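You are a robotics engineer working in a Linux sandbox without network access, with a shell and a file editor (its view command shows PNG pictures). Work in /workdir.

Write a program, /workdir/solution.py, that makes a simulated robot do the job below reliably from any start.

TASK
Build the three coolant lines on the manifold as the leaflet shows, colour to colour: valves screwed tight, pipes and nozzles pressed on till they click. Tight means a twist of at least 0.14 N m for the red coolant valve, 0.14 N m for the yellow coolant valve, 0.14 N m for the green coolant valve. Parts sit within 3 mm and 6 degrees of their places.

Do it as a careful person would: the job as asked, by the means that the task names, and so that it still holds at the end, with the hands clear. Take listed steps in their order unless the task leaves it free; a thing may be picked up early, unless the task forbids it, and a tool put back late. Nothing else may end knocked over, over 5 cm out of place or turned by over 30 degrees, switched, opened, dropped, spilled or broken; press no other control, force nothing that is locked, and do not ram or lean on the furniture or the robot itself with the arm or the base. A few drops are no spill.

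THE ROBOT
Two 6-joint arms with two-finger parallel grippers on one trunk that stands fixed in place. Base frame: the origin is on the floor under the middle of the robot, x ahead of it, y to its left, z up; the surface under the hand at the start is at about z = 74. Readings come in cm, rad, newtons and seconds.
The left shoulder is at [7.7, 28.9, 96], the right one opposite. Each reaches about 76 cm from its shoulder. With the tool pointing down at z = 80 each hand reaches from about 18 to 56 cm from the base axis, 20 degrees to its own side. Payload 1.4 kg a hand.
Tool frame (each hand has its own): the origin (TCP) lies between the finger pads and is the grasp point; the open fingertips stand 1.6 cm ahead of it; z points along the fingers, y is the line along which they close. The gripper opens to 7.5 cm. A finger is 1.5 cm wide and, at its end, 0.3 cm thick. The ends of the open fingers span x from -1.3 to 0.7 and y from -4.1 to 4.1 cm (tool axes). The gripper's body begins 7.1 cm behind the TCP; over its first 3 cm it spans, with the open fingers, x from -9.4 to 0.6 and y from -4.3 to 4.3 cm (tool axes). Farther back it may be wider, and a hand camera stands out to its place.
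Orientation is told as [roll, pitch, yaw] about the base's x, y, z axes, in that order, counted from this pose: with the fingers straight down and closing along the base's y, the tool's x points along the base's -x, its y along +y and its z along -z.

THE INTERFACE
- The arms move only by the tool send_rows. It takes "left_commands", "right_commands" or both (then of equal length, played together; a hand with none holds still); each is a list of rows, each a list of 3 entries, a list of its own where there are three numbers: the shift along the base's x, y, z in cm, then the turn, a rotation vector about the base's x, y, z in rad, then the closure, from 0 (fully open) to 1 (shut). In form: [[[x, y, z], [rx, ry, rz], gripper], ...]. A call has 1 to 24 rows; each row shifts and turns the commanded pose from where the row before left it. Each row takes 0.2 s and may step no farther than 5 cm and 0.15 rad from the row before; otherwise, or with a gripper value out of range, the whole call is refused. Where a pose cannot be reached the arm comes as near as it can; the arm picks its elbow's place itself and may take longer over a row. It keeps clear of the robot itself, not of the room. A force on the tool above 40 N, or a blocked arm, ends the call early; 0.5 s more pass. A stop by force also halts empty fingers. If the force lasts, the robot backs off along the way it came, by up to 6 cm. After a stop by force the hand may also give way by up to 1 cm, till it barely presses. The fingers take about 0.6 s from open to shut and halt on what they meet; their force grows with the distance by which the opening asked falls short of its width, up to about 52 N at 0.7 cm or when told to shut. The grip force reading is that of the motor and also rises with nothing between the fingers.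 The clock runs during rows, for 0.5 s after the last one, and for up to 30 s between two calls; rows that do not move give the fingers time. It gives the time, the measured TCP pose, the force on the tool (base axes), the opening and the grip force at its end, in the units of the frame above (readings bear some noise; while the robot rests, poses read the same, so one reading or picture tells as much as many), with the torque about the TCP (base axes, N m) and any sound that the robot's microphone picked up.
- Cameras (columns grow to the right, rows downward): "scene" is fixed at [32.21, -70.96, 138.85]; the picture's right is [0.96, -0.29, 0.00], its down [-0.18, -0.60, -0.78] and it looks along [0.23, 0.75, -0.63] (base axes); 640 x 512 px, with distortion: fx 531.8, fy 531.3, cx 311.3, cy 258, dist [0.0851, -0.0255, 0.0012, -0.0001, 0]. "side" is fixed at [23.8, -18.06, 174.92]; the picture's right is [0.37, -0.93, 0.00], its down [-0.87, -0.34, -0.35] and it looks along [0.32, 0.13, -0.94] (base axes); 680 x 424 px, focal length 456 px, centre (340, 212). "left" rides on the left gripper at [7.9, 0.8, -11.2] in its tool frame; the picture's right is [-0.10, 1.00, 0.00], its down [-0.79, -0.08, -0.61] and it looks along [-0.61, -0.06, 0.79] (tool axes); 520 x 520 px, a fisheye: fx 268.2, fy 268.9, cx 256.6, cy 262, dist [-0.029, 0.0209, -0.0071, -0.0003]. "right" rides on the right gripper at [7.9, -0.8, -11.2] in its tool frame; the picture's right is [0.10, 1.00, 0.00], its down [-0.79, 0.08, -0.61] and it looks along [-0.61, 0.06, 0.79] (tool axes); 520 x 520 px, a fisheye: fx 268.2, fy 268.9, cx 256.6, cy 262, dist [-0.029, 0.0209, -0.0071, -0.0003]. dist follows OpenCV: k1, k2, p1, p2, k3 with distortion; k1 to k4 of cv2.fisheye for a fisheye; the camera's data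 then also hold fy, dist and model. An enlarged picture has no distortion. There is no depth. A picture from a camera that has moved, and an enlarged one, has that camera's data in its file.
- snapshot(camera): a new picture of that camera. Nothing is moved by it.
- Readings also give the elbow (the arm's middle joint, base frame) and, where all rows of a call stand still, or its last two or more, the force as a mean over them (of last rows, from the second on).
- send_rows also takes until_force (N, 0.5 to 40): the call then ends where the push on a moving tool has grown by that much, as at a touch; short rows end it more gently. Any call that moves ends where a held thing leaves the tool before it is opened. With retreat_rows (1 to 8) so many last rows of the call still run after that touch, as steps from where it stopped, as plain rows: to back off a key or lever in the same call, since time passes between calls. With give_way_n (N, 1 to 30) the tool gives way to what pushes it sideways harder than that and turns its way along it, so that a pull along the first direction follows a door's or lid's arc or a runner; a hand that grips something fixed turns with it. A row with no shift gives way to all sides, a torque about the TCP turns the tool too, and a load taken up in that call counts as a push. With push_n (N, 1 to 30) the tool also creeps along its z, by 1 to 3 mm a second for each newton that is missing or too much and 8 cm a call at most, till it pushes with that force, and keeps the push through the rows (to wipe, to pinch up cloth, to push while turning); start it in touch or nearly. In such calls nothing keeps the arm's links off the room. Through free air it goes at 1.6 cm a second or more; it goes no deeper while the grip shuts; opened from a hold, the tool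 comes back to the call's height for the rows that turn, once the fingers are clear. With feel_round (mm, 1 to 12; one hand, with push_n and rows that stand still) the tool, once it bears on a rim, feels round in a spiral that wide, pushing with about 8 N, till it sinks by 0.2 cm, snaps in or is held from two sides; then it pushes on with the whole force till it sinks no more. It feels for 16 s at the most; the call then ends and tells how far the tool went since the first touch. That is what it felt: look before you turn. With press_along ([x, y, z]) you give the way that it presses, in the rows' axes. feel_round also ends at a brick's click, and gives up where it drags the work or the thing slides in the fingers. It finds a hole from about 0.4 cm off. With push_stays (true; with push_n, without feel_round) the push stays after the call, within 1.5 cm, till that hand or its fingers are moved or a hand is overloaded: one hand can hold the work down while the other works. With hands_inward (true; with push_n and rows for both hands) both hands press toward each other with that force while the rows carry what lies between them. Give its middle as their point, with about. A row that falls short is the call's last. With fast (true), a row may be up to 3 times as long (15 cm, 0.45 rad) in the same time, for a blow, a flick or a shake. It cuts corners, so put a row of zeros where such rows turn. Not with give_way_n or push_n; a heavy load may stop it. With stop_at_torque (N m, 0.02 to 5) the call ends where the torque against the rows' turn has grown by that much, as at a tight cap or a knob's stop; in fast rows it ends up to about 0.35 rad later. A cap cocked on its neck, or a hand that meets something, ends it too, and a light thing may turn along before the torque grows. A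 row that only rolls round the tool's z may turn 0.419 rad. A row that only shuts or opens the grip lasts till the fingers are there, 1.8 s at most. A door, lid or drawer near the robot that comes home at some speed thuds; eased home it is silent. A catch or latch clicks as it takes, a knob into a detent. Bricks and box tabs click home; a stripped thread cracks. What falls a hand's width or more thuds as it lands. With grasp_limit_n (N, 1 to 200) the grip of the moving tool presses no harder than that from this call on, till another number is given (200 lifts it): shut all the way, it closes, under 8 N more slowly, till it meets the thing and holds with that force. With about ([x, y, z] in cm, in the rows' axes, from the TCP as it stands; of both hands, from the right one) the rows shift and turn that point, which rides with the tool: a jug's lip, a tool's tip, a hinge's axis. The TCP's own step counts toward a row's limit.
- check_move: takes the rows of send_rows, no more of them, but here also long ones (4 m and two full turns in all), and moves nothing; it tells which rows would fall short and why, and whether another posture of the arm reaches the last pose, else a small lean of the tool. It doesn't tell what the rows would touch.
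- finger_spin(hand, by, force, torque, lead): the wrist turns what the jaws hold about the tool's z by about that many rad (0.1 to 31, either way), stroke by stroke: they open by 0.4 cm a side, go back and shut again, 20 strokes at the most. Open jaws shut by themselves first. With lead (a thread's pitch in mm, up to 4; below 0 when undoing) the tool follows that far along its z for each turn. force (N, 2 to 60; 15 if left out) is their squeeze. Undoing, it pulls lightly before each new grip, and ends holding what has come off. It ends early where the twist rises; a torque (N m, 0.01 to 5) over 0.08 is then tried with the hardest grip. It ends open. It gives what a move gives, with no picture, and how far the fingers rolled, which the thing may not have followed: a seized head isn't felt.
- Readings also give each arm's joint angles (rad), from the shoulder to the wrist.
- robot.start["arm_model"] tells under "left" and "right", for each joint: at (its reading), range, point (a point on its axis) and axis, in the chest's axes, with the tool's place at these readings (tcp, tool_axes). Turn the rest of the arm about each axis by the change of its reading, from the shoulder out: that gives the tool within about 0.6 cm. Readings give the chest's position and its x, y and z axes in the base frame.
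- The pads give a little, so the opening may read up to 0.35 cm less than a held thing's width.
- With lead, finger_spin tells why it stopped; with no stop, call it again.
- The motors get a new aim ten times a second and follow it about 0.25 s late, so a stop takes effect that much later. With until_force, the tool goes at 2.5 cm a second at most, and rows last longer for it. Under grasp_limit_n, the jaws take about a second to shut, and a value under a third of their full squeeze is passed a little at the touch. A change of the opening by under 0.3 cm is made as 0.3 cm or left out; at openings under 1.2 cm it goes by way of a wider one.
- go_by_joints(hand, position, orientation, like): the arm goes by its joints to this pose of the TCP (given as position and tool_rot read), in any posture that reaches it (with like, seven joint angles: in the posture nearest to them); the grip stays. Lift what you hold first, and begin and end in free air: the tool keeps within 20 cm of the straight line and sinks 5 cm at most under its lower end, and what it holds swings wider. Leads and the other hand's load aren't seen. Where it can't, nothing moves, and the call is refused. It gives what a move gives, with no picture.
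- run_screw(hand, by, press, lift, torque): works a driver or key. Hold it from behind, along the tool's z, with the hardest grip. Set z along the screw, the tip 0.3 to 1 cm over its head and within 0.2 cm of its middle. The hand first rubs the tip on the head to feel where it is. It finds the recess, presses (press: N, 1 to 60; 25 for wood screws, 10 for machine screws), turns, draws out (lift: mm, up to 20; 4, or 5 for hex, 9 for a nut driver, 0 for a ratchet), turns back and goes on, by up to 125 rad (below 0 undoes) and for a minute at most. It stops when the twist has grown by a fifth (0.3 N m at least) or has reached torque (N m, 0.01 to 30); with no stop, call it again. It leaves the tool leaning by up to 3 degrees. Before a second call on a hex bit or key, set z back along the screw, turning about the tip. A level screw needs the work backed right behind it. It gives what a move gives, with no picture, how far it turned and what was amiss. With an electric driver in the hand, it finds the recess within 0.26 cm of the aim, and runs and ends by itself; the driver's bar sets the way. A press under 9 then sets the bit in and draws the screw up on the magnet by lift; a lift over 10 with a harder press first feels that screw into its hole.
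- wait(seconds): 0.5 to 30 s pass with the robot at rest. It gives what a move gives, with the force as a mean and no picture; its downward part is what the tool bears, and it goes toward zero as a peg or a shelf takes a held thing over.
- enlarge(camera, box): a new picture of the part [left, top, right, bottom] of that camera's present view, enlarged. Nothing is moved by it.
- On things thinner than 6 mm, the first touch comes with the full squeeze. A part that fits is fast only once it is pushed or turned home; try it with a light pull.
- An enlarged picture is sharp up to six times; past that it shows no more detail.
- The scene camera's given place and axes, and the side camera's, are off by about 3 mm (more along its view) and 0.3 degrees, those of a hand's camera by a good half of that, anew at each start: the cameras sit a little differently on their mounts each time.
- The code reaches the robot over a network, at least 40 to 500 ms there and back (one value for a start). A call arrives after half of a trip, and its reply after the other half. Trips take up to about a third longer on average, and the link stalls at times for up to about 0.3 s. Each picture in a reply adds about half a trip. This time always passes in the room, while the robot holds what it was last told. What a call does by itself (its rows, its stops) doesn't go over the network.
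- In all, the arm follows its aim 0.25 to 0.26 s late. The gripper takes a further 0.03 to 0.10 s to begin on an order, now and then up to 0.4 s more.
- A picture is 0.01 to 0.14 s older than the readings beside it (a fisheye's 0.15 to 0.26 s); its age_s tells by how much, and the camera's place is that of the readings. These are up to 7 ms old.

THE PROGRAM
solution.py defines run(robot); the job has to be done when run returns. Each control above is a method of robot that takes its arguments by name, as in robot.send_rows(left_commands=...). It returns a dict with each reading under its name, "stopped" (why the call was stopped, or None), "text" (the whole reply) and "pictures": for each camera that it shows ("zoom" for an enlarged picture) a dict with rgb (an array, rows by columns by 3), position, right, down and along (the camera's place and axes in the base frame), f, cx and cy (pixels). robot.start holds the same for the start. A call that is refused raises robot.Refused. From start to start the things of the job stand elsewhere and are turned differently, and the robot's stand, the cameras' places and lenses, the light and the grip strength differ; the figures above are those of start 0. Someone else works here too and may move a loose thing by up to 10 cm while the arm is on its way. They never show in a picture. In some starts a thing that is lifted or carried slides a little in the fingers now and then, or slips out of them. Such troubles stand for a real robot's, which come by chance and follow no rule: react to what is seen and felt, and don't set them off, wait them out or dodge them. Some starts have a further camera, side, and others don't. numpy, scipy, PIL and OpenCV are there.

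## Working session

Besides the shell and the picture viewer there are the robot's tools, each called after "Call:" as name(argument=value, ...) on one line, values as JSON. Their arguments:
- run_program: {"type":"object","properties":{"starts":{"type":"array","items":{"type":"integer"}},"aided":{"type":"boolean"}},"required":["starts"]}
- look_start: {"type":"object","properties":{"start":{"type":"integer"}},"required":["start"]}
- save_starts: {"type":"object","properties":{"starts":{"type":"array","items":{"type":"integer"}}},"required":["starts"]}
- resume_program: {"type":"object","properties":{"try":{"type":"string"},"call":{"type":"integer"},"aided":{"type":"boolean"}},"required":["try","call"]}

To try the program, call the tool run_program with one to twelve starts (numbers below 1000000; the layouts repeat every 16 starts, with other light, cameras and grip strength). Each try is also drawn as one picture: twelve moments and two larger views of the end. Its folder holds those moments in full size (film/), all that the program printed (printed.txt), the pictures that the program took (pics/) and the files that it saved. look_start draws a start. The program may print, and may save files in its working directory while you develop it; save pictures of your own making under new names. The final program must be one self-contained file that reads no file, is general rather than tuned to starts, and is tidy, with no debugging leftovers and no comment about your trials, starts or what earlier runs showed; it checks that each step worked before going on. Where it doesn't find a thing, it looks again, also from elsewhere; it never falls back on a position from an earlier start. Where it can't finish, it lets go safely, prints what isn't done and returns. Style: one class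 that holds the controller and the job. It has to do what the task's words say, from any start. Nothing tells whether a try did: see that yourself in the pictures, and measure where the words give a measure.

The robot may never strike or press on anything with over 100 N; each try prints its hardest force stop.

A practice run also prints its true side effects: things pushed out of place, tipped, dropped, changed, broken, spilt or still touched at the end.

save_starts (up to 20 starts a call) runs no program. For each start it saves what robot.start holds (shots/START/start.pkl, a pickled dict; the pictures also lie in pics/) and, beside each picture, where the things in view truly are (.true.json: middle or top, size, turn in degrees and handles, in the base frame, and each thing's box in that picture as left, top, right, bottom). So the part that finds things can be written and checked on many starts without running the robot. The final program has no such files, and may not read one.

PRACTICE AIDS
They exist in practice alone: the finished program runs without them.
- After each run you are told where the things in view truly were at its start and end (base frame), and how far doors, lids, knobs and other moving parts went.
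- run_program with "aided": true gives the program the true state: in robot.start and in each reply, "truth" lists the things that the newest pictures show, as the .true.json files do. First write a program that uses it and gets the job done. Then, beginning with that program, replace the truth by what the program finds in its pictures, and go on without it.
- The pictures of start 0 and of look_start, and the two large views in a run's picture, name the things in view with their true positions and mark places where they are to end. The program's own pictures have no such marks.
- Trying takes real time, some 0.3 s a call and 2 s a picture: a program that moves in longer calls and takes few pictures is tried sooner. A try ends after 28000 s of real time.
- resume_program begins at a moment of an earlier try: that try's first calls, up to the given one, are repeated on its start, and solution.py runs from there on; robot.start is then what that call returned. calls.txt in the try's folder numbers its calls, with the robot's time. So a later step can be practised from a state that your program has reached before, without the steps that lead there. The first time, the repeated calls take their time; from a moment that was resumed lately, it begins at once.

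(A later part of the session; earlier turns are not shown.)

```bash
cd /workdir/dev; cat src/d_arm.py src/e_grips.py
```

```text
# ---------------------------------------------------------------- the arms
# Joint angles are counted alike for both arms: azimuth, shoulder, elbow, wrist pitch, wrist yaw
# and roll. With no roll, the hand's camera is on the side that faces the shoulder.

LINKS = (2.0, 26.4, 25.26, 7.4)
STRAIGHT_ELBOW = 0.24
TOOL = np.array([4.4, 0, 16.64])
LOWEST = np.array([-2.5, -1.53, 0.42, -1.53, -1.45, -2.05])
HIGHEST = np.array([2.5, 2.05, 3.05, 1.53, 1.45, 2.05])
DEAD_BAND = np.array([0.26, 0.9, 0.55, 0.52, 0.48, 0.4]) * DEG
STIFFNESS = np.array([80, 80, 80, 10, 10, 10]) * 100.0
ROW_GRAIN = np.repeat([0.01, 0.01 * DEG], 3)
PLAY = np.array([0.16, 0.05, 0.05, 0.06, 0.1, 0.08]) * DEG
FULL_OPENING = 7.5
ROBOT_BOXES = [((-40, -43, 72), (17, 43, 90)), ((-40, -14, 72), (12, 14, 160))]
LOCAL_ERROR = spread_of(0.06, 0.15 * DEG)


def chain(root, joints):
    """Points on the six joints' axes, those axes, and the tool's pose."""
    azimuth, shoulder, elbow, pitch, yaw, roll = np.moveaxis(joints, -1, 0)
    base = root[:3, :3] @ spin(Z, azimuth)
    upper, fore, wrist = (base @ spin(Y, angle) for angle in (
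        shoulder, shoulder + elbow - STRAIGHT_ELBOW, shoulder + elbow + pitch))
    tool = wrist @ spin(X, yaw) @ spin(Z, roll)
    ways = np.stack([base[..., 0], base[..., 0], upper[..., 2], fore[..., 2], wrist[..., 2], wrist[..., 2]], -2)
    points = root[:3, 3] + np.cumsum(ways * np.r_[0, LINKS, 0][:, None], -2)
    axes = np.stack([base[..., 2], base[..., 1], base[..., 1], base[..., 1], wrist[..., 0], tool[..., 2]], -2)
    return Record(points=points, axes=axes, tool=pose(tool, points[..., 5, :] + tool @ TOOL))


def solve_joints(root, tool):
    """The joint angles for a pose. Beyond reach, the elbow's angle runs on past straight."""
    local = inverse(root) @ tool
    wrist = carry(local, -TOOL)
    azimuth = np.arctan2(wrist[..., 1], wrist[..., 0])
    rest = spin(Z, -azimuth) @ local[..., :3, :3]
    pitch = wrapped(np.arctan2(rest[..., 0, 2], rest[..., 2, 2]) - 2.4) + 2.4
    out = length(wrist[..., :2]) - LINKS[0] - LINKS[3] * np.sin(pitch)
    up = wrist[..., 2] - LINKS[3] * np.cos(pitch)
    cosine = (out ** 2 + up ** 2 - LINKS[1] ** 2 - LINKS[2] ** 2) / (2 * LINKS[1] * LINKS[2])
    bend = np.arccos(np.clip(cosine, -1, 1)) - np.maximum(cosine - 1, 0)
    shoulder = np.arctan2(out, up) - np.arctan2(LINKS[2] * np.sin(bend), LINKS[1] + LINKS[2] * np.cos(bend))
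    elbow = bend + STRAIGHT_ELBOW
    return np.stack([azimuth, shoulder, elbow, pitch - shoulder - elbow, -np.arcsin(np.clip(rest[..., 1, 2], -1, 1)),
                     np.arctan2(rest[..., 1, 0], rest[..., 1, 1])], -1)


def leeway(joints):
    """How far the joints are from their nearest limit; below zero they are beyond it."""
    return np.minimum(joints - LOWEST, HIGHEST - joints).min(-1)


def jacobian(links):
    shifts = np.cross(links.axes, links.tool[..., None, :3, 3] - links.points)
    return np.swapaxes(np.concatenate([shifts, links.axes], -1), -1, -2)


def lead_for(links, force, point):
    """How far the soft joints' commands have to be ahead of them to exert this force at the point."""
    return np.sum(np.cross(point[..., None, :] - links.points, force) * links.axes, -1) / STIFFNESS


def error_modes(links):
    """The twists of the hand from each cause of error, at its usual size: offsets of the joints,
    their sag under the hand's weight, and misplaced mounts at the base and at the tool."""
    joints, rotation = jacobian(links), links.tool[..., :3, :3]
    weight = carry(links.tool, [-4.4, 0, -12])[..., None, :] - links.points
    load = np.sum(np.cross(weight, -Z) * links.axes, -1)[..., None, :] / 30
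    lever = np.swapaxes(np.cross(np.eye(3), links.tool[..., None, :3, 3] - links.points[..., :1, :]), -1, -2)
    none, same = np.zeros_like(rotation), np.zeros_like(rotation) + np.eye(3)
    base = np.block([[0.5 * same, 0.4 * DEG * lever], [none, 0.4 * DEG * same]])
    tool = np.block([[0.2 * rotation, none], [none, 0.3 * DEG * rotation]])
    sag = (joints * load)[..., 1:5] * np.array([0.7, 0.7, 2.5, 2.5]) * DEG
    return np.concatenate([joints * np.array([0.7, 1, 1, 2, 2, 2]) * DEG, sag, base, tool], -1)


def nearness(joints, others):
    return np.exp(-np.sum((joints[..., None, :] - others) ** 2, -1) / 0.4)


def new_errors():
    return Record(joints=np.zeros((0, 6)), modes=np.zeros((0, 22)), twists=np.zeros(0), noises=[],
                  inverse=np.zeros((0, 0)), weights=np.zeros(0))


def learn_error(errors, joints, links, twist, noise):
    """Adds a sighting to the Gaussian process that tells how the hand lies off its readings."""
    errors.joints, errors.modes = np.vstack([errors.joints, joints]), np.vstack([errors.modes, error_modes(links)])
    errors.twists, errors.noises = np.r_[errors.twists, twist], errors.noises + [noise]
    local = np.kron(nearness(errors.joints, errors.joints), LOCAL_ERROR)
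    errors.inverse = np.linalg.inv(errors.modes @ errors.modes.T + local + block_diag(*errors.noises))
    errors.weights = errors.inverse @ errors.twists


def hand_error(errors, joints, links):
    return (error_modes(links) @ (errors.modes.T @ errors.weights)
            + nearness(joints, errors.joints) @ errors.weights.reshape(-1, 6) @ LOCAL_ERROR)


def hand_spread(errors, joints, links):
    modes = error_modes(links)
    shared = modes @ errors.modes.T + np.kron(nearness(joints, errors.joints), LOCAL_ERROR)
    return modes @ modes.T + LOCAL_ERROR - shared @ errors.inverse @ shared.T


def hand_at(arm, joints):
    """Where the hand truly is at these joint angles."""
    links = chain(arm.root, joints)
    return moved(links.tool, hand_error(arm.errors, joints, links))


def joints_for(arm, hand):
    """The joint angles that truly bring the hand to this pose."""
    joints = solve_joints(arm.root, hand)
    for _ in range(3):
        joints = solve_joints(arm.root, moved(hand, -hand_error(arm.errors, joints, chain(arm.root, joints))))
    return joints


def finger_balls():
    """Balls (x, y, z, radius) that fill the finger on the tool's +y side when it is shut."""
    balls = []
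    for z in (1.45, 1.0, 0.5, 0, -0.7, -1.5, -2.4, -3.4, -4.4, -5.4, -6.3):
        radius = np.interp(z, (-6.2, -1.5, 1.45), (1.15, 0.45, 0.15))
        back = np.interp(z, (-6, -5.3, -4, -2, 0, 1.6), (-9.4, -8, -5.2, -3.2, -1.3, -0.2))
        count = 1 + int(np.ceil((0.7 - back - 2 * radius) / max(0.6, 1.8 * radius)))
        balls += [(x, radius, z, radius) for x in np.linspace(back + radius, 0.7 - radius, count)]
    return np.array(balls)


FINGER = finger_balls()
FINGERTIP = np.array([0.25, 0, 1.45])
PALM = np.array([(x, y, -8.3, 1.5) for x in (-8.2, -5.7, -3.1, -0.6) for y in (-3.2, -1.1, 1.1, 3.2)]
                + [(-4.4, 0, z, 3.5) for z in (-11.5, -14, -16.6, -19)]
                + [(x, 0, -12.5, 1.1) for x in (0, 1.7, 3.4, 5.1, 6.8)]
                + [(8.7, y, -12.2, 2.1) for y in (-0.6, 0.6)])
PALM_FACE = np.array(list(product(np.linspace(-9.4, 0.7, 5), np.linspace(-4.5, 4.5, 9), (-6.9, -9, -12))))
HAND_HULL = np.array([(-1, 0, -2, 5), (-4.4, 0, -8, 7), (-4.4, 0, -15, 5), (6, 0, -12.3, 5)])


def hand_balls(opening):
    finger = FINGER + np.multiply.outer(opening, [0, 0.5, 0, 0])[..., None, :]
    return np.concatenate([finger, finger * [1, -1, 1, 1], np.broadcast_to(PALM, finger.shape[:-2] + PALM.shape)], -2)


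def part_balls(part):
    balls = np.c_[np.outer(part.shape.heights, Z), part.shape.radii]
    lever = [(0, 1.7, z, 0.35) for z in (2.3, 3.0, 3.7)]
    return np.vstack([balls, lever]) if part.kind == 'valve' else balls


def carry_balls(frame, balls):
    points = carry(frame, balls[..., :3])
    return np.concatenate([points, np.broadcast_to(balls[..., 3:], points.shape[:-1] + (1,))], -1)


def part_balls_at(part):
    return carry_balls(part.frame, part_balls(part))


def link_balls(links):
    shoulder, elbow, wrist, swivel = (links.points[..., i, None, :] for i in (1, 2, 3, 4))
    points = np.concatenate([shoulder + (elbow - shoulder) * np.linspace(0.4, 1, 4)[:, None],
                             elbow + (wrist - elbow) * np.linspace(0.2, 1, 5)[:, None],
                             swivel - links.axes[..., 4, None, :] * np.array([[2], [5]])], -2)
    radii = np.r_[[4.5] * 3, 5.5, [4.5] * 4, 5, 4.2, 4.2]
    return np.concatenate([points, np.broadcast_to(radii[:, None], points.shape[:-1] + (1,))], -1)


def part_distance(part, points):
    local = carry(inverse(part.frame), points)
    cells = np.stack([length(local[..., :2]), local[..., 2] + 4], -1) / MAP_STEP
    distance = sample(part.shape.map, cells)
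    if part.kind == 'valve':
        distance = np.minimum(distance, box_distance(local, *LEVER))
        distance = np.minimum(distance, np.maximum(length(local[..., :2]) - 1.36, np.abs(local[..., 2] - 1.45) - 0.35))
    return distance


def leaflet_distance(frame, points):
    x, y, z = np.moveaxis(carry(inverse(frame), points), -1, 0)
    face = unit(LEAFLET[3] - LEAFLET[0])
    return np.max([z * face[0] - x * face[2], np.abs(y) - LEAFLET[1, 1], z - LEAFLET[2, 2],
                   x - LEAFLET_DEPTH], axis=0) - 0.5


def gap_to(balls, distance, low, high):
    """For each set of balls, its least gap to a thing that lies within the box, up to 3 cm."""
    near = np.ones(balls.shape[:-1], bool)
    for axis in range(3):
        near &= np.abs(balls[..., axis] - (low[axis] + high[axis]) / 2) < balls[..., 3] + 3 + (high[axis] - low[axis]) / 2
    gaps = np.full(near.shape, 3.0)
    if near.any():
        gaps[near] = np.minimum(distance(balls[near][:, :3]) - balls[near][:, 3], 3)
    return gaps.min(-1)


def gap_to_part(balls, part):
    ends = carry(part.frame, [Z * 0, Z * part.shape.length])
    return gap_to(balls, partial(part_distance, part), ends.min(0) - 1.5, ends.max(0) + 1.5)


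def gap_to_box(balls, low, high):
    return gap_to(balls, partial(box_distance, low=low, high=high), low, high)


def hidden_by(balls, eye, points):
    """Whether the balls lie in the way from the eye to each point."""
    ways, centres = unit(points - eye), balls[:, :3] - eye
    return (length(centres) ** 2 - (ways @ centres.T) ** 2 < balls[:, 3] ** 2).any(1)


def mask_balls(view, balls):
    """Marks as hidden what lies behind the balls."""
    ways = balls[:, :3] - view.frame[:3, 3]
    across = unit(np.cross(ways, view.frame[:3, 1]))
    rims = np.stack([across, np.cross(unit(ways), across), unit(ways)], 1)
    ahead = (unit(ways) @ view.frame[:3, 2] > 0.4) & (length(ways) > 1.5 * balls[:, 3])
    for ball, rim in zip(balls[ahead], rims[ahead]):
        fill(view.hidden, project(view, ball[:3] + circle(ball[3] + 0.25, 0, 12) @ rim))


# ---------------------------------------------------------------- grips
# A grip is the tool's pose in the part's frame. Across the part it has a station (the height on
# the part), a slant (from the foot's direction to the fingers') and a depth (of the part's axis
# ahead of the TCP).

MOUNTING_GRIPS = {
    'valve': ((3.1, 3.5), (60, 52, 68, 75, 45)),
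    'pipe': ((4.85, 2.85, 6.85), (70, 62, 78, 55, 86)),
    'nozzle': ((0.8,), (80, 72, 88, 64, 96)),
}
SLIDES = np.array([pose(spin(Y, angle * DEG), [x, 0, z]) for angle, x, z in
                   product(range(-45, 46, 15), np.arange(-1.5, 1.6, 0.5), np.arange(-1, 1.6, 0.5))])


def grip_across(station, slant, depth, roll):
    rotation = spin(Z, roll) @ spin(Y, np.pi - slant)
    return pose(rotation, np.multiply.outer(station, Z) - rotation[..., 2] * np.asarray(depth)[..., None])


def rolls_for(part, tilts):
    """Directions round the part to come from, with a cost: from above if it lies, any if it stands."""
    down = -part.frame[2, :3]
    if abs(down[2]) > 0.8:
        rolls = np.arange(0, 360, 15) * DEG
        costs = np.zeros(len(rolls))
    else:
        tilts = np.array(tilts) * DEG
        rolls, costs = np.arctan2(down[1], down[0]) + tilts, 3 * np.abs(tilts)
    if part.kind == 'valve':
        costs = costs + 3 * np.minimum(np.abs(np.sin(rolls)), 0.2 + 0.5 * np.abs(np.cos(rolls)))
    return list(zip(rolls, costs))


def width_in(part, grips):
    """The part's reach to either side of the jaws' middle, where the fingers pass it."""
    balls = carry_balls(inverse(grips), part_balls(part))
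    x, y, z, radius = np.moveaxis(balls, -1, 0)
    passed = (x < 0.75 + 0.5 * radius) & (x > np.minimum(z, 1.6) * 0.9 - 1.5 - 0.5 * radius) & (z < 1.6 + 0.5 * radius)
    return np.max((y + radius) * passed, -1), np.max((radius - y) * passed, -1)


def grips_from(part, choices):
    """Grips for rows of (station, slant, depth, roll, cost), each centred on the part's width."""
    station, slant, depth, roll, costs = np.transpose(choices)
    grips = grip_across(station, slant, depth, roll)
    ahead, behind = width_in(part, grips)
    grips = shifted(grips, grips[:, :3, 1] * (ahead - behind)[:, None] / 2)
    return Record(poses=grips, widths=ahead + behind, costs=costs)


def mounting_grips(part, mount_costs):
    """Grips that the part can be mounted with, given the cost of that by station and slant."""
    return grips_from(part, [(station, slant * DEG, depth, roll, cost + extra + 0.8 * depth)
                             for (station, slant), cost in mount_costs.items()
                             for roll, extra in rolls_for(part, (0, -12, 12, -24, 24))
                             for depth in (0.2, 0.45, 0.7, 0.95)])


def moving_grips(part):
    """Any grips that the part can be moved with: across it or, if it is short, end to end."""
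    top, half = part.shape.length, part.shape.length / 2
    stations = {'valve': (0.55, 1.5, 3.0, 3.6, top - 0.65), 'nozzle': (0.4, 0.8, half + 0.5, top - 0.5),
                'pipe': (0.7, 2.85, 4.85, top - 1.85, top - 0.65)}[part.kind]
    grips = grips_from(part, [(station, slant * DEG, depth, roll, extra + depth + abs(slant - 90) / 60
                               + 0.2 * abs(station - half))
                              for station in stations for slant in range(30, 151, 10) for depth in (0.3, 0.7, 1.05)
                              for roll, extra in rolls_for(part, (0, -12, 12, -24, 24, -36, 36))])
    both = [grips, Record(**{**vars(grips), 'poses': grips.poses @ pose(spin(Z, np.pi))})]
    if top < 6:
        rotations = np.array([spin(Z, roll) @ spin(Y, np.pi / 2) @ spin(Z, side * np.pi / 2)
                              for roll, _ in rolls_for(part, range(-60, 61, 10)) for side in (-1, 1)])
        both += [Record(poses=pose(rotations, half * Z - depth * rotations[..., 2]),
                        widths=np.full(len(rotations), top), costs=np.full(len(rotations), 2.5 + depth))
                 for depth in (0.3, 0.7, 1.05)]
    return Record(**{key: np.concatenate([vars(each)[key] for each in both]) for key in vars(grips)})
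```

```bash
cd /workdir/dev; cat src/f_job.py
```

```text
# ---------------------------------------------------------------- the job

class CoolantLines:
    """Finds the things, steers both arms and builds the three lines."""

    def __init__(self, robot):
        self.robot = robot
        self.random = np.random.default_rng(1)
        self.bench = np.eye(4)
        self.leaflet = None
        self.lenses = {name: make_view(picture, given_pose(picture), name)
                       for name, picture in robot.start['pictures'].items()}
        self.parts = [Record(colour=colour, kind=kind, shape=shape, frame=None, holder=None, handy=False,
                             in_port=False, mounted=False, moves=0, misses=0, score=0)
                      for (colour, kind), shape in SHAPES.items()]
        self.foreseen = []
        self.clicked = False
        self.arms = {name: self.new_arm(name) for name in ('right', 'left')}
        self.fixed_cameras = [name for name in ('side', 'scene') if name in self.lenses]
        self.read(robot.start)

    def new_arm(self, name):
        start = self.robot.start
        base = pose(place=np.array(start['arm_model'][name]['point'][0]) * [1, 1, 0] + start['chest position'] * Z)
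        tool = self.tool_reading(start, name)
        return Record(name=name, base=base, root=base, command=tool, closure=0.0, held=None,
                      errors=new_errors(), mount=inverse(tool) @ self.lenses[name].frame, rest=None)

    # ------------------------------------------------------------ readings and moves

    @staticmethod
    def tool_reading(reply, name):
        rotation = Rotation.from_euler('xyz', reply[name + '_tool_rot']).as_matrix() @ np.diag([-1, 1, -1])
        return pose(rotation, reply[name + '_position'])

    def read(self, reply):
        for name, arm in self.arms.items():
            arm.aim, arm.motors = solve_joints(arm.base, np.array([arm.command, self.tool_reading(reply, name)]))
            arm.joints = arm.motors - PLAY * np.clip((arm.aim - arm.motors) / DEAD_BAND, -1, 1)
            arm.hand = hand_at(arm, arm.joints)
            arm.opening = reply[name + '_grip_width']
            force = reply.get(name + '_mean force', reply[name + '_contact_force'])
            arm.load = (np.array([force, reply[name + '_ft_torque']]) @ self.bench[:3, :3]).ravel()
            if arm.held:
                arm.held.frame = arm.hand @ arm.grip
        self.clicked |= 'heard: snap' in reply.get('text', '')
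        return reply

    def send(self, arm, aims, **options):
        """Commands the arm through these joint angles, one row each. Gives the last reply."""
        for first in range(0, len(aims), 24):
            command, rows = arm.command, []
            for tool in chain(arm.base, np.array(aims[first:first + 24])).tool:
                step = np.round(twist_between(command, tool) / ROW_GRAIN) * ROW_GRAIN
                command = moved(command, step)
                rows.append([step[:3].tolist(), step[3:].tolist(), arm.closure])
            reply = self.robot.send_rows(**{arm.name + '_commands': rows}, **options)
            arm.command = self.tool_reading(reply, arm.name) if reply['stopped'] else command
            self.read(reply)
            if arm.held and arm.opening < 0.3:
                arm.held.frame = arm.held.holder = arm.held = None
                ensure(False, 'it slipped out of the fingers')
            if reply['stopped']:
                break
        return reply

    @staticmethod
    def rows_through(arm, waypoints, pace=1.0):
        """Joint angles from the present aim through the waypoints, in steps that a row may take."""
        aims, last = [], arm.aim
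        for waypoint in waypoints:
            tools = chain(arm.base, np.linspace(last, waypoint, 41)).tool
            shifts = length(np.diff(tools[:, :3, 3], axis=0))
            turns = length(np.diff(tools[:, :3, :3], axis=0).reshape(-1, 9)) / np.sqrt(2)
            run = np.r_[0, np.cumsum(np.maximum(shifts / 4.5, turns / 0.135) + 1e-6)]
            shares = np.interp(np.linspace(0, run[-1], 1 + int(np.ceil(run[-1] / pace))), run, np.linspace(0, 1, 41))
            aims += list(last + np.outer(shares[1:], waypoint - last))
            last = waypoint
        return np.array(aims)

    def travel(self, arm, goal):
        """Takes the arm round the things to these joint angles. Tells whether it got there."""
        for _ in range(2):
            route = self.route(arm, goal)
            if route is None:
                return False
            if not self.send(arm, self.rows_through(arm, route))['stopped']:
                return True
        return False

    def follow(self, arm, hands, force=np.zeros(3), **options):
        """Leads the hand through these poses, each joint's command being ahead by its friction."""
        path = np.vstack([arm.joints, joints_for(arm, np.array(hands))])
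        lead, aims = arm.aim - arm.joints, []
        for k in range(1, len(path)):
            way = path[min(k + 2, len(path) - 1)] - path[k - 1]
            turning = (np.abs(way) > 0.05 * DEG) & (way * lead < 0.5 * DEAD_BAND * np.abs(way))
            lead = np.where(turning, np.sign(way) * (0.85 * DEAD_BAND + PLAY), lead)
            aims.append(np.clip(path[k] + lead, LOWEST - [0, 0, 0.1, 0, 0, 0], HIGHEST))
        links = chain(arm.root, path[1:])
        return self.send(arm, self.rows_through(arm, aims + lead_for(links, force, links.tool[:, :3, 3])), **options)

    def glide(self, arm, goal, step=1.5, **options):
        """Moves the hand straight to this pose, by this many cm a row."""
        twist = twist_between(arm.hand, goal)
        count = int(np.ceil(max(length(twist[:3]), 12 * length(twist[3:]), 1e-3) / step))
        return self.follow(arm, moved(arm.hand, np.outer(np.arange(1, count + 1) / count, twist)), **options)

    def settle(self, arm, goal, tolerance=0.08):
        """Brings the hand to this pose through free air. Tells whether it is there."""
        for _ in range(5):
            self.glide(arm, goal)
            miss = twist_between(arm.hand, goal)
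            if length(miss[:3]) < tolerance and length(miss[3:]) < 0.1 * tolerance:
                break
        return length(miss[:3]) < 3 * tolerance

    def set_jaws(self, arm, opening, **options):
        arm.closure = float(np.clip(1 - opening / FULL_OPENING, 0, 1))
        return self.send(arm, np.array([arm.aim]), **options)

    # ------------------------------------------------------------ free room

    def known_parts(self, *skipped):
        return [part for part in self.parts if part.frame is not None and not among(part, skipped)]

    @staticmethod
    def arm_balls(arm, joints, opening=None, hands=None):
        hands = hand_at(arm, joints) if hands is None else hands
        balls = [link_balls(chain(arm.root, joints)),
                 carry_balls(hands, hand_balls(arm.opening if opening is None else opening))]
        return np.concatenate(balls, -2)

    def room(self, arm, balls, *skipped, floor=True):
        """For each set of balls, the gap to the nearest thing, up to 3 cm."""
        gaps = [np.min(balls[..., 2] - balls[..., 3], -1) + 0.3] * floor + [gap_to_box(balls, *box) for box in FIXTURES]
        gaps += [gap_to_part(balls, part) for part in self.known_parts(arm.held, *skipped) + self.foreseen]
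        if self.leaflet is not None:
            box = carry(self.leaflet, corners(LEAFLET[0], [LEAFLET_DEPTH, *LEAFLET[2, 1:]]))
            gaps.append(gap_to(balls, partial(leaflet_distance, self.leaflet), box.min(0), box.max(0)))
        outer = carry_balls(self.bench, balls[..., 4 * floor:, :])
        gaps += [gap_to_box(outer, *box) for box in ROBOT_BOXES]
        for other in self.arms.values():
            if other is not arm:
                hull = np.vstack([link_balls(chain(other.root, other.joints)), carry_balls(other.hand, HAND_HULL)])
                gaps.append(gap_to(balls, lambda points: np.min(cdist(points, hull[:, :3]) - hull[:, 3], 1),
                                   hull[:, :3].min(0) - 7, hull[:, :3].max(0) + 7))
        return np.min(gaps, axis=0)

    def arm_room(self, arm, joints):
        """The gap round the arm and what it holds at each of these joint angles."""
        hands = hand_at(arm, joints)
        balls = self.arm_balls(arm, joints, hands=hands)
        if arm.held:
            balls = np.concatenate([balls, carry_balls(hands @ arm.grip, part_balls(arm.held))], -2)
        return self.room(arm, balls)

    def route(self, arm, goal):
        """Waypoints to the goal that keep clear of everything, or None."""
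        ends = np.array([arm.joints, goal])
        hands, tight = hand_at(arm, ends), self.arm_room(arm, ends) - 0.25
        inward = unit((arm.root[:3, 3] - hands[:, :3, 3]) * [1, 1, 0])
        options = [ends[[0, 0, 1, 1]]]
        for spread in np.linspace(0.1, 1, 150):
            shifts = self.random.uniform(0, 25 * spread, (2, 2))
            via = solve_joints(arm.root, shifted(hands, shifts[:, :1] * Z + shifts[:, 1:] * inward))
            via = np.clip(via + self.random.normal(0, 0.25 * spread ** 2, (2, 6)), LOWEST + 0.1, HIGHEST - 0.1)
            options.append(np.vstack([ends[0], via, ends[1]]))
        options.sort(key=lambda points: length(np.diff(points, axis=0) * [3, 3, 2, 1, 1, 0.5]).sum())
        for points in options:
            path = np.vstack([np.linspace(a, b, 2 + int(length((b - a) * [20, 20, 15, 8, 8, 5])))
                              for a, b in zip(points, points[1:])])
            places = chain(arm.root, path).tool[:, :3, 3]
            needed = np.min(tight + 0.2 * length(places[:, None] - places[[0, -1]]), 1)
            if (self.arm_room(arm, path) >= np.minimum(needed, 2.0)).all():
                return [b for a, b in zip(points, points[1:]) if np.abs(b - a).max() > 1e-6] or [goal]
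        return None

    # ------------------------------------------------------------ looking

    def lens(self, camera):
        """The camera's lens at its present pose."""
        lens = self.lenses[camera]
        if camera in self.arms:
            lens.frame = self.arms[camera].hand @ self.arms[camera].mount
        return lens

    def picture(self, camera, point=None, radius=7.0):
        """A new view, enlarged round the point if one is given; None if that is out of sight."""
        lens = self.lens(camera)
        if point is None:
            picture = self.robot.snapshot(camera=camera)['pictures'][camera]
        else:
            centre, size = project(lens, point), np.array(lens.hidden.shape[::-1])
            if not in_sight(lens, centre):
                return None
            half = np.clip(radius * pixels_per_cm(lens, point), size.min() / 12, size.min() / 3) * size / size.min()
            centre = np.clip(centre, half, size - half)
            box = np.rint(np.r_[centre - half, centre + half]).astype(int).tolist()
            picture = self.robot.enlarge(camera=camera, box=box)['pictures']['zoom']
        view = make_view(picture, lens.frame, camera)
        self.mask_robot(view)
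        return view

    def mask_robot(self, view):
        if view.camera not in self.arms:
            fill_ahead(view, view.hidden, carry(inverse(self.bench), corners((0, -42, 74), (16, 42, 89))))
        for arm in self.arms.values():
            balls = self.arm_balls(arm, arm.joints, hands=arm.hand)
            if view.camera == arm.name:
                balls = balls[-len(hand_balls(0)):-len(PALM)]
                fill_ahead(view, view.hidden, carry(arm.hand, PALM_FACE))
            mask_balls(view, balls)

    def printed_areas(self, view):
        """Where the view shows the parts' colours on other things: rings, labels, barb and leaflet."""
        layer = np.zeros_like(view.hidden)
        patches = [corners(*BARB)]
        for colour, port in PORTS.items():
            patches += [port + circle(1.85), corners((-2, port[1] - 1.5, 2.6), (-2, port[1] + 1.5, 3.75))]
        if self.leaflet is not None:
            face = [np.linspace(a + 0.05 * (b - a), b, 12) for a, b in zip(np.linspace(*LEAFLET[:2], 12),
                                                                           np.linspace(*LEAFLET[:1:-1], 12))]
            patches.append(carry(self.leaflet, np.vstack(face)))
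        for points in patches:
            fill_ahead(view, layer, points)
        return grown(layer, 1)

    def measure(self, arm, views, bodies=(), freedoms=(), reach=0.5):
        """Fits the fixtures and these parts to the views and learns from it where the hand is."""
        links, pivot = chain(arm.root, arm.joints), arm.hand[:3, 3]
        spread = hand_spread(arm.errors, arm.joints, links) * 2 + spread_of(0.06, 0.15 * DEG)
        hand, own = Record(frame=arm.hand), [view for view in views if view.camera == arm.name]
        whole = freedom([hand] + own + [arm.held] * bool(arm.held), spread, pivot)
        doubt = np.sqrt(np.trace(spread[3:, 3:]))
        if doubt > 1.2 * DEG:
            twist = np.r_[0, 0, 0, rough_turn(own[0], self.known_parts(), min(3 * doubt, 0.16))]
            for thing in whole.things:
                thing.frame = moved(thing.frame, twist, own[0].frame[:3, 3])
            reach = 1.0
        slack = [freedom([view], spread_of(0.07, 0.04 * DEG), view.frame[:3, 3])
                 for view in views if view.camera != arm.name]
        adjust(views, [FIXED, *bodies], [whole, *freedoms, *slack], self.known_parts(), reach)
        sure = FIXED.found > 40 and FIXED.share > 0.4 or FIXED.found < 40 and any(
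            body.share > 0.55 and not body.holder for body in bodies)
        if sure:
            information = np.linalg.inv(whole.left) - np.linalg.inv(spread)
            noise = np.linalg.inv(information + np.linalg.inv(spread_of(10, 1)))
            seen = noise @ np.linalg.solve(whole.left, twist_between(arm.hand, hand.frame))
            learn_error(arm.errors, arm.joints, links, twist_between(links.tool, arm.hand) + seen,
                        noise + spread_of(0.03, 0.05 * DEG))
        if arm.held:
            arm.grip = inverse(hand.frame) @ arm.held.frame
        arm.hand = hand_at(arm, arm.joints)
        if arm.held:
            arm.held.frame = arm.hand @ arm.grip
        return sure, hand.frame

    def find_bench(self):
        """Finds the manifold and fits the fixed cameras to it. Tells whether it was found."""
        views = [self.picture(camera) for camera in self.fixed_cameras]
        score, bench = max((find_ports(view, (45, 0), 55, TABLE_HEIGHT + PORT_HEIGHT, np.arange(-80, 81, 2) * DEG)
                            for view in views), key=lambda result: result[0])
        if score < 0.1:
            return False
        self.place_robot(inverse(bench))
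        for view in views:
            view.frame = self.lenses[view.camera].frame = inverse(bench) @ view.frame
        return True

    def fit_fixed_cameras(self):
        """Fits the fixed cameras, and the arms' bases along with them, to the fixtures."""
        views = [self.picture(camera) for camera in self.fixed_cameras]
        robot = Record(frame=inverse(self.bench))
        whole = freedom([robot] + views, spread_of([1, 1, 0.05], [1e-4, 1e-4, 2 * DEG]), np.zeros(3))
        mounts = [freedom([view], spread_of(0.4, 0.35 * DEG), view.frame[:3, 3]) for view in views]
        for view, mount in zip(views, mounts):
            mount.twist[3:] = rough_turn(view, [], 2.5 * DEG)
            view.frame = moved(view.frame, mount.twist)
        adjust(views, [FIXED], [whole] + mounts, [], 0.7)
        for view, mount in zip(views[:], mounts):
            self.lenses[view.camera].frame = view.frame
            close = self.close_views([view.camera], 2 * Z, 14)
            for things in (views, whole.things, mount.things):
                things += close
        adjust(views, [FIXED], [whole] + mounts, [], 0.3)
        for view in views:
            self.lenses[view.camera].frame = view.frame
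        self.place_robot(robot.frame)
        self.leaflet = find_leaflet(views[:len(mounts)])[1]

    def place_robot(self, frame):
        self.bench = inverse(frame)
        for arm in self.arms.values():
            arm.root = frame @ arm.base
            arm.hand = hand_at(arm, arm.joints)

    def park(self, arm):
        """Takes the arm to where it hides least of the table and is out of the other's way."""
        if arm.rest is None:
            outward = np.sign(arm.base[1, 3]) * np.arange(-30, 111, 10) * DEG
            choices = np.array([[azimuth, 0.05, 1.75, 1.25, 0, 0] for azimuth in outward])
            balls = self.arm_balls(arm, choices)
            table = np.array(list(product(range(-24, 22, 4), range(-44, 45, 4), [1])))
            costs = 3 * np.abs(outward) + 2 * np.maximum(45 - length(hand_at(arm, choices)[:, :2, 3]), 0)
            for camera in self.fixed_cameras:
                costs += [hidden_by(each, self.lenses[camera].frame[:3, 3], table).sum() for each in balls]
            arm.rest = choices[np.argmin(costs + 1000 * (self.room(arm, balls) < 2))]
        return np.abs(arm.joints - arm.rest).max() < 0.1 or self.travel(arm, arm.rest)

    def take_turn(self, arm):
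        """Gets the other arm out of this one's way."""
        for other in self.arms.values():
            if other is not arm:
                self.park(other)

    def look_from(self, arm, point, distance=28.0, novelty=0.0):
        """Takes the hand's camera to a steep view of the point; with novelty, to a posture unlike
        those that it has been seen in. Tells whether it got there."""
        bearing = np.arctan2(*carry(inverse(arm.root), point)[1::-1])
        joints = self.random.uniform([bearing - 0.6, -0.3, 0.7, -0.6, -0.7, -1.6],
                                     [bearing + 0.6, 1.3, 2.3, 1.4, 0.7, 1.6], (6000, 6))
        hands = chain(arm.root, joints).tool
        eyes = hands @ arm.mount
        ways = point - eyes[:, :3, 3]
        costs = (4 * angle_between(ways, eyes[:, :3, 2] - 0.15 * eyes[:, :3, 1]) + 2 * angle_between(ways, -Z)
                 + np.abs(length(ways) - distance) / 8 + 0.3 * length(joints - arm.joints)
                 + 9 * (hands[:, 2, 3] < 12))
        if novelty and len(arm.errors.joints):
            costs -= novelty * np.min(length((joints[:, None] - arm.errors.joints) * [2, 2, 2, 1.5, 1.5, 0.7]), 1)
        best = joints[np.argsort(costs)[:60]]
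        return any(self.travel(arm, goal) for goal in best[self.arm_room(arm, best) > 2.5][:3])

    def calibrate(self, arm):
        """Looks at the manifold from several postures to learn where the hand truly is."""
        self.take_turn(arm)
        for _ in range(8):
            if len(arm.errors.joints) >= 3:
                return True
            if self.look_from(arm, self.random.uniform(-4, 4) * Y, 28, 1.5):
                self.measure(arm, [self.picture(arm.name)])
        return False

    def weigh_for(self, view, colour, others, border=0.1):
        """Weighs the view for this colour, leaving out prints and what the other parts account for."""
        unknown = self.printed_areas(view)
        for part in others:
            if part.colour == colour or part.frame[2, 2] > 0.8:
                unknown |= silhouette(view, part, border)
        weigh(view, colour, unknown)

    def loose_parts(self, colour):
        return [part for part in self.parts
                if part.colour == colour and not (part.mounted or part.holder or part.in_port)]

    def recognise(self, views, point, wanted):
        """Names and places the loose parts that the views show near the point: the wanted ones,
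        which are of one colour, and those of that colour that were last seen there."""
        colour = wanted[0].colour
        loose = [part for part in self.loose_parts(colour) if among(part, wanted) or
                 part.frame is not None and length(middle(part) - point) < 7]
        others, trials, tried = self.known_parts(*loose), [], []
        while loose:
            for view in views:
                self.weigh_for(view, colour, others)
            for view in views:
                for pixel in stains(view, 0.5):
                    spot = at_height(view, pixel, 1.5)
                    if length(spot - point) < 6 and all(seen is not view or length(spot - other) > 0.3 for seen, other in tried):
                        tried.append((view, spot))
                        trials += [(part, fitted(views, part, frame, others))
                                   for part in loose for frame in likely_poses(view, part, pixel)]
            part, best = max(trials, key=lambda trial: trial[1].score, default=(None, None))
            if not trials or best.score < 0.55:
                break
            part.frame, part.score = best.frame, best.score
            others, loose = others + [best], [other for other in loose if other is not part]
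            trials = [trial for trial in trials
                      if trial[0] is not part and gap_to_part(part_balls_at(trial[1]), best) > -0.5]

    def close_views(self, cameras, point, radius):
        return list(filter(None, [self.picture(camera, point, radius) for camera in cameras]))

    def missing(self, view, part):
        """Whether the part's place is unknown or the view shows that it is no longer there."""
        if part.frame is None:
            return True
        self.weigh_for(view, part.colour, self.known_parts(part))
        return likeness(view, part) < -0.15 and in_sight(view, project(view, middle(part)))

    def search(self, camera):
        """Seeks the missing parts: enlarges each patch of their colours in the camera's view that
        no known part accounts for."""
        view = self.picture(camera)
        if camera in self.arms:
            self.measure(self.arms[camera], [view])
        cameras = [camera] + [other for other in self.fixed_cameras if other != camera]
        self.search_upright(cameras, [(part, peg) for part in self.parts if part.kind == 'pipe' for peg in RACK_PEGS])
        self.search_upright(cameras, [(part, self.seat(part) + 0.3 * Z) for part in self.parts if self.due(part)])
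        for colour in PORTS:
            visited = []
            for _ in range(6):
                wanted = [part for part in self.loose_parts(colour) if self.missing(view, part)]
                self.weigh_for(view, colour, self.known_parts(), 0.5)
                points = [at_height(view, pixel, 1.5) for pixel in stains(view, 0.4)]
                points = [point for point in points if all(length(point - other) > 3 for other in visited)]
                if not wanted or not points:
                    break
                visited.append(points[0])
                self.recognise(self.close_views(cameras, points[0], 10), points[0], wanted)

    def search_upright(self, cameras, choices):
        """Tries pairs of a part and a spot that it may stand on, and places the unknown parts that
        do, the likeliest first."""
        choices = [(part, spot) for part, spot in choices if part.frame is None]
        views = choices and self.close_views(cameras, np.mean([spot for _, spot in choices], 0) + 4 * Z, 13)
        while views and choices:
            others, trials = self.known_parts(), []
            for part, spot in choices:
                for view in views:
                    self.weigh_for(view, part.colour, others)
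                trials.append(fitted(views, part, pose(place=spot), others))
            best = int(np.argmax([trial.score for trial in trials]))
            if trials[best].score < 0.55:
                return
            part, taken = choices[best]
            part.frame, part.score = trials[best].frame, trials[best].score
            part.in_port = part.kind == 'valve'
            choices = [(other, spot) for other, spot in choices if other is not part and length(spot - taken) > 1]

    def search_table(self):
        for camera in self.fixed_cameras:
            self.search(camera)

    def survey(self, wanted):
        """Seeks the wanted parts, by the fixed cameras and then by the hands'. Tells whether all
        are found."""
        for arm in self.arms.values():
            self.park(arm)
        self.search_table()
        for x, y in ((6, 12), (6, -12), (8, 34), (8, -34), (-16, 22), (-16, -22), (-12, 45), (-12, -45), (-18, 0)):
            if all(part.frame is not None for part in wanted):
                return True
            point = np.array([x, y, 0.0])
            arm = min(self.arms.values(), key=lambda arm: length(arm.root[:3, 3] - point))
            self.take_turn(arm)
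            if self.look_from(arm, point, 34):
                self.search(arm.name)
        return all(part.frame is not None for part in wanted)

    def prepare(self):
        """Finds the manifold, with the arms swung aside if need be, then the hands and the parts."""
        for swings in range(4):
            if self.find_bench():
                break
            ensure(swings < 3, 'the manifold was not found')
            for arm in self.arms.values():
                self.send(arm, self.rows_through(arm, [arm.aim + np.sign(arm.base[1, 3]) * 0.75 * np.eye(6)[0]]))
        for arm in self.arms.values():
            self.park(arm)
        self.fit_fixed_cameras()
        self.search_table()
        for arm in self.arms.values():
            ensure(self.calibrate(arm), f'the {arm.name} camera does not find the manifold')
        self.survey(self.parts)
```

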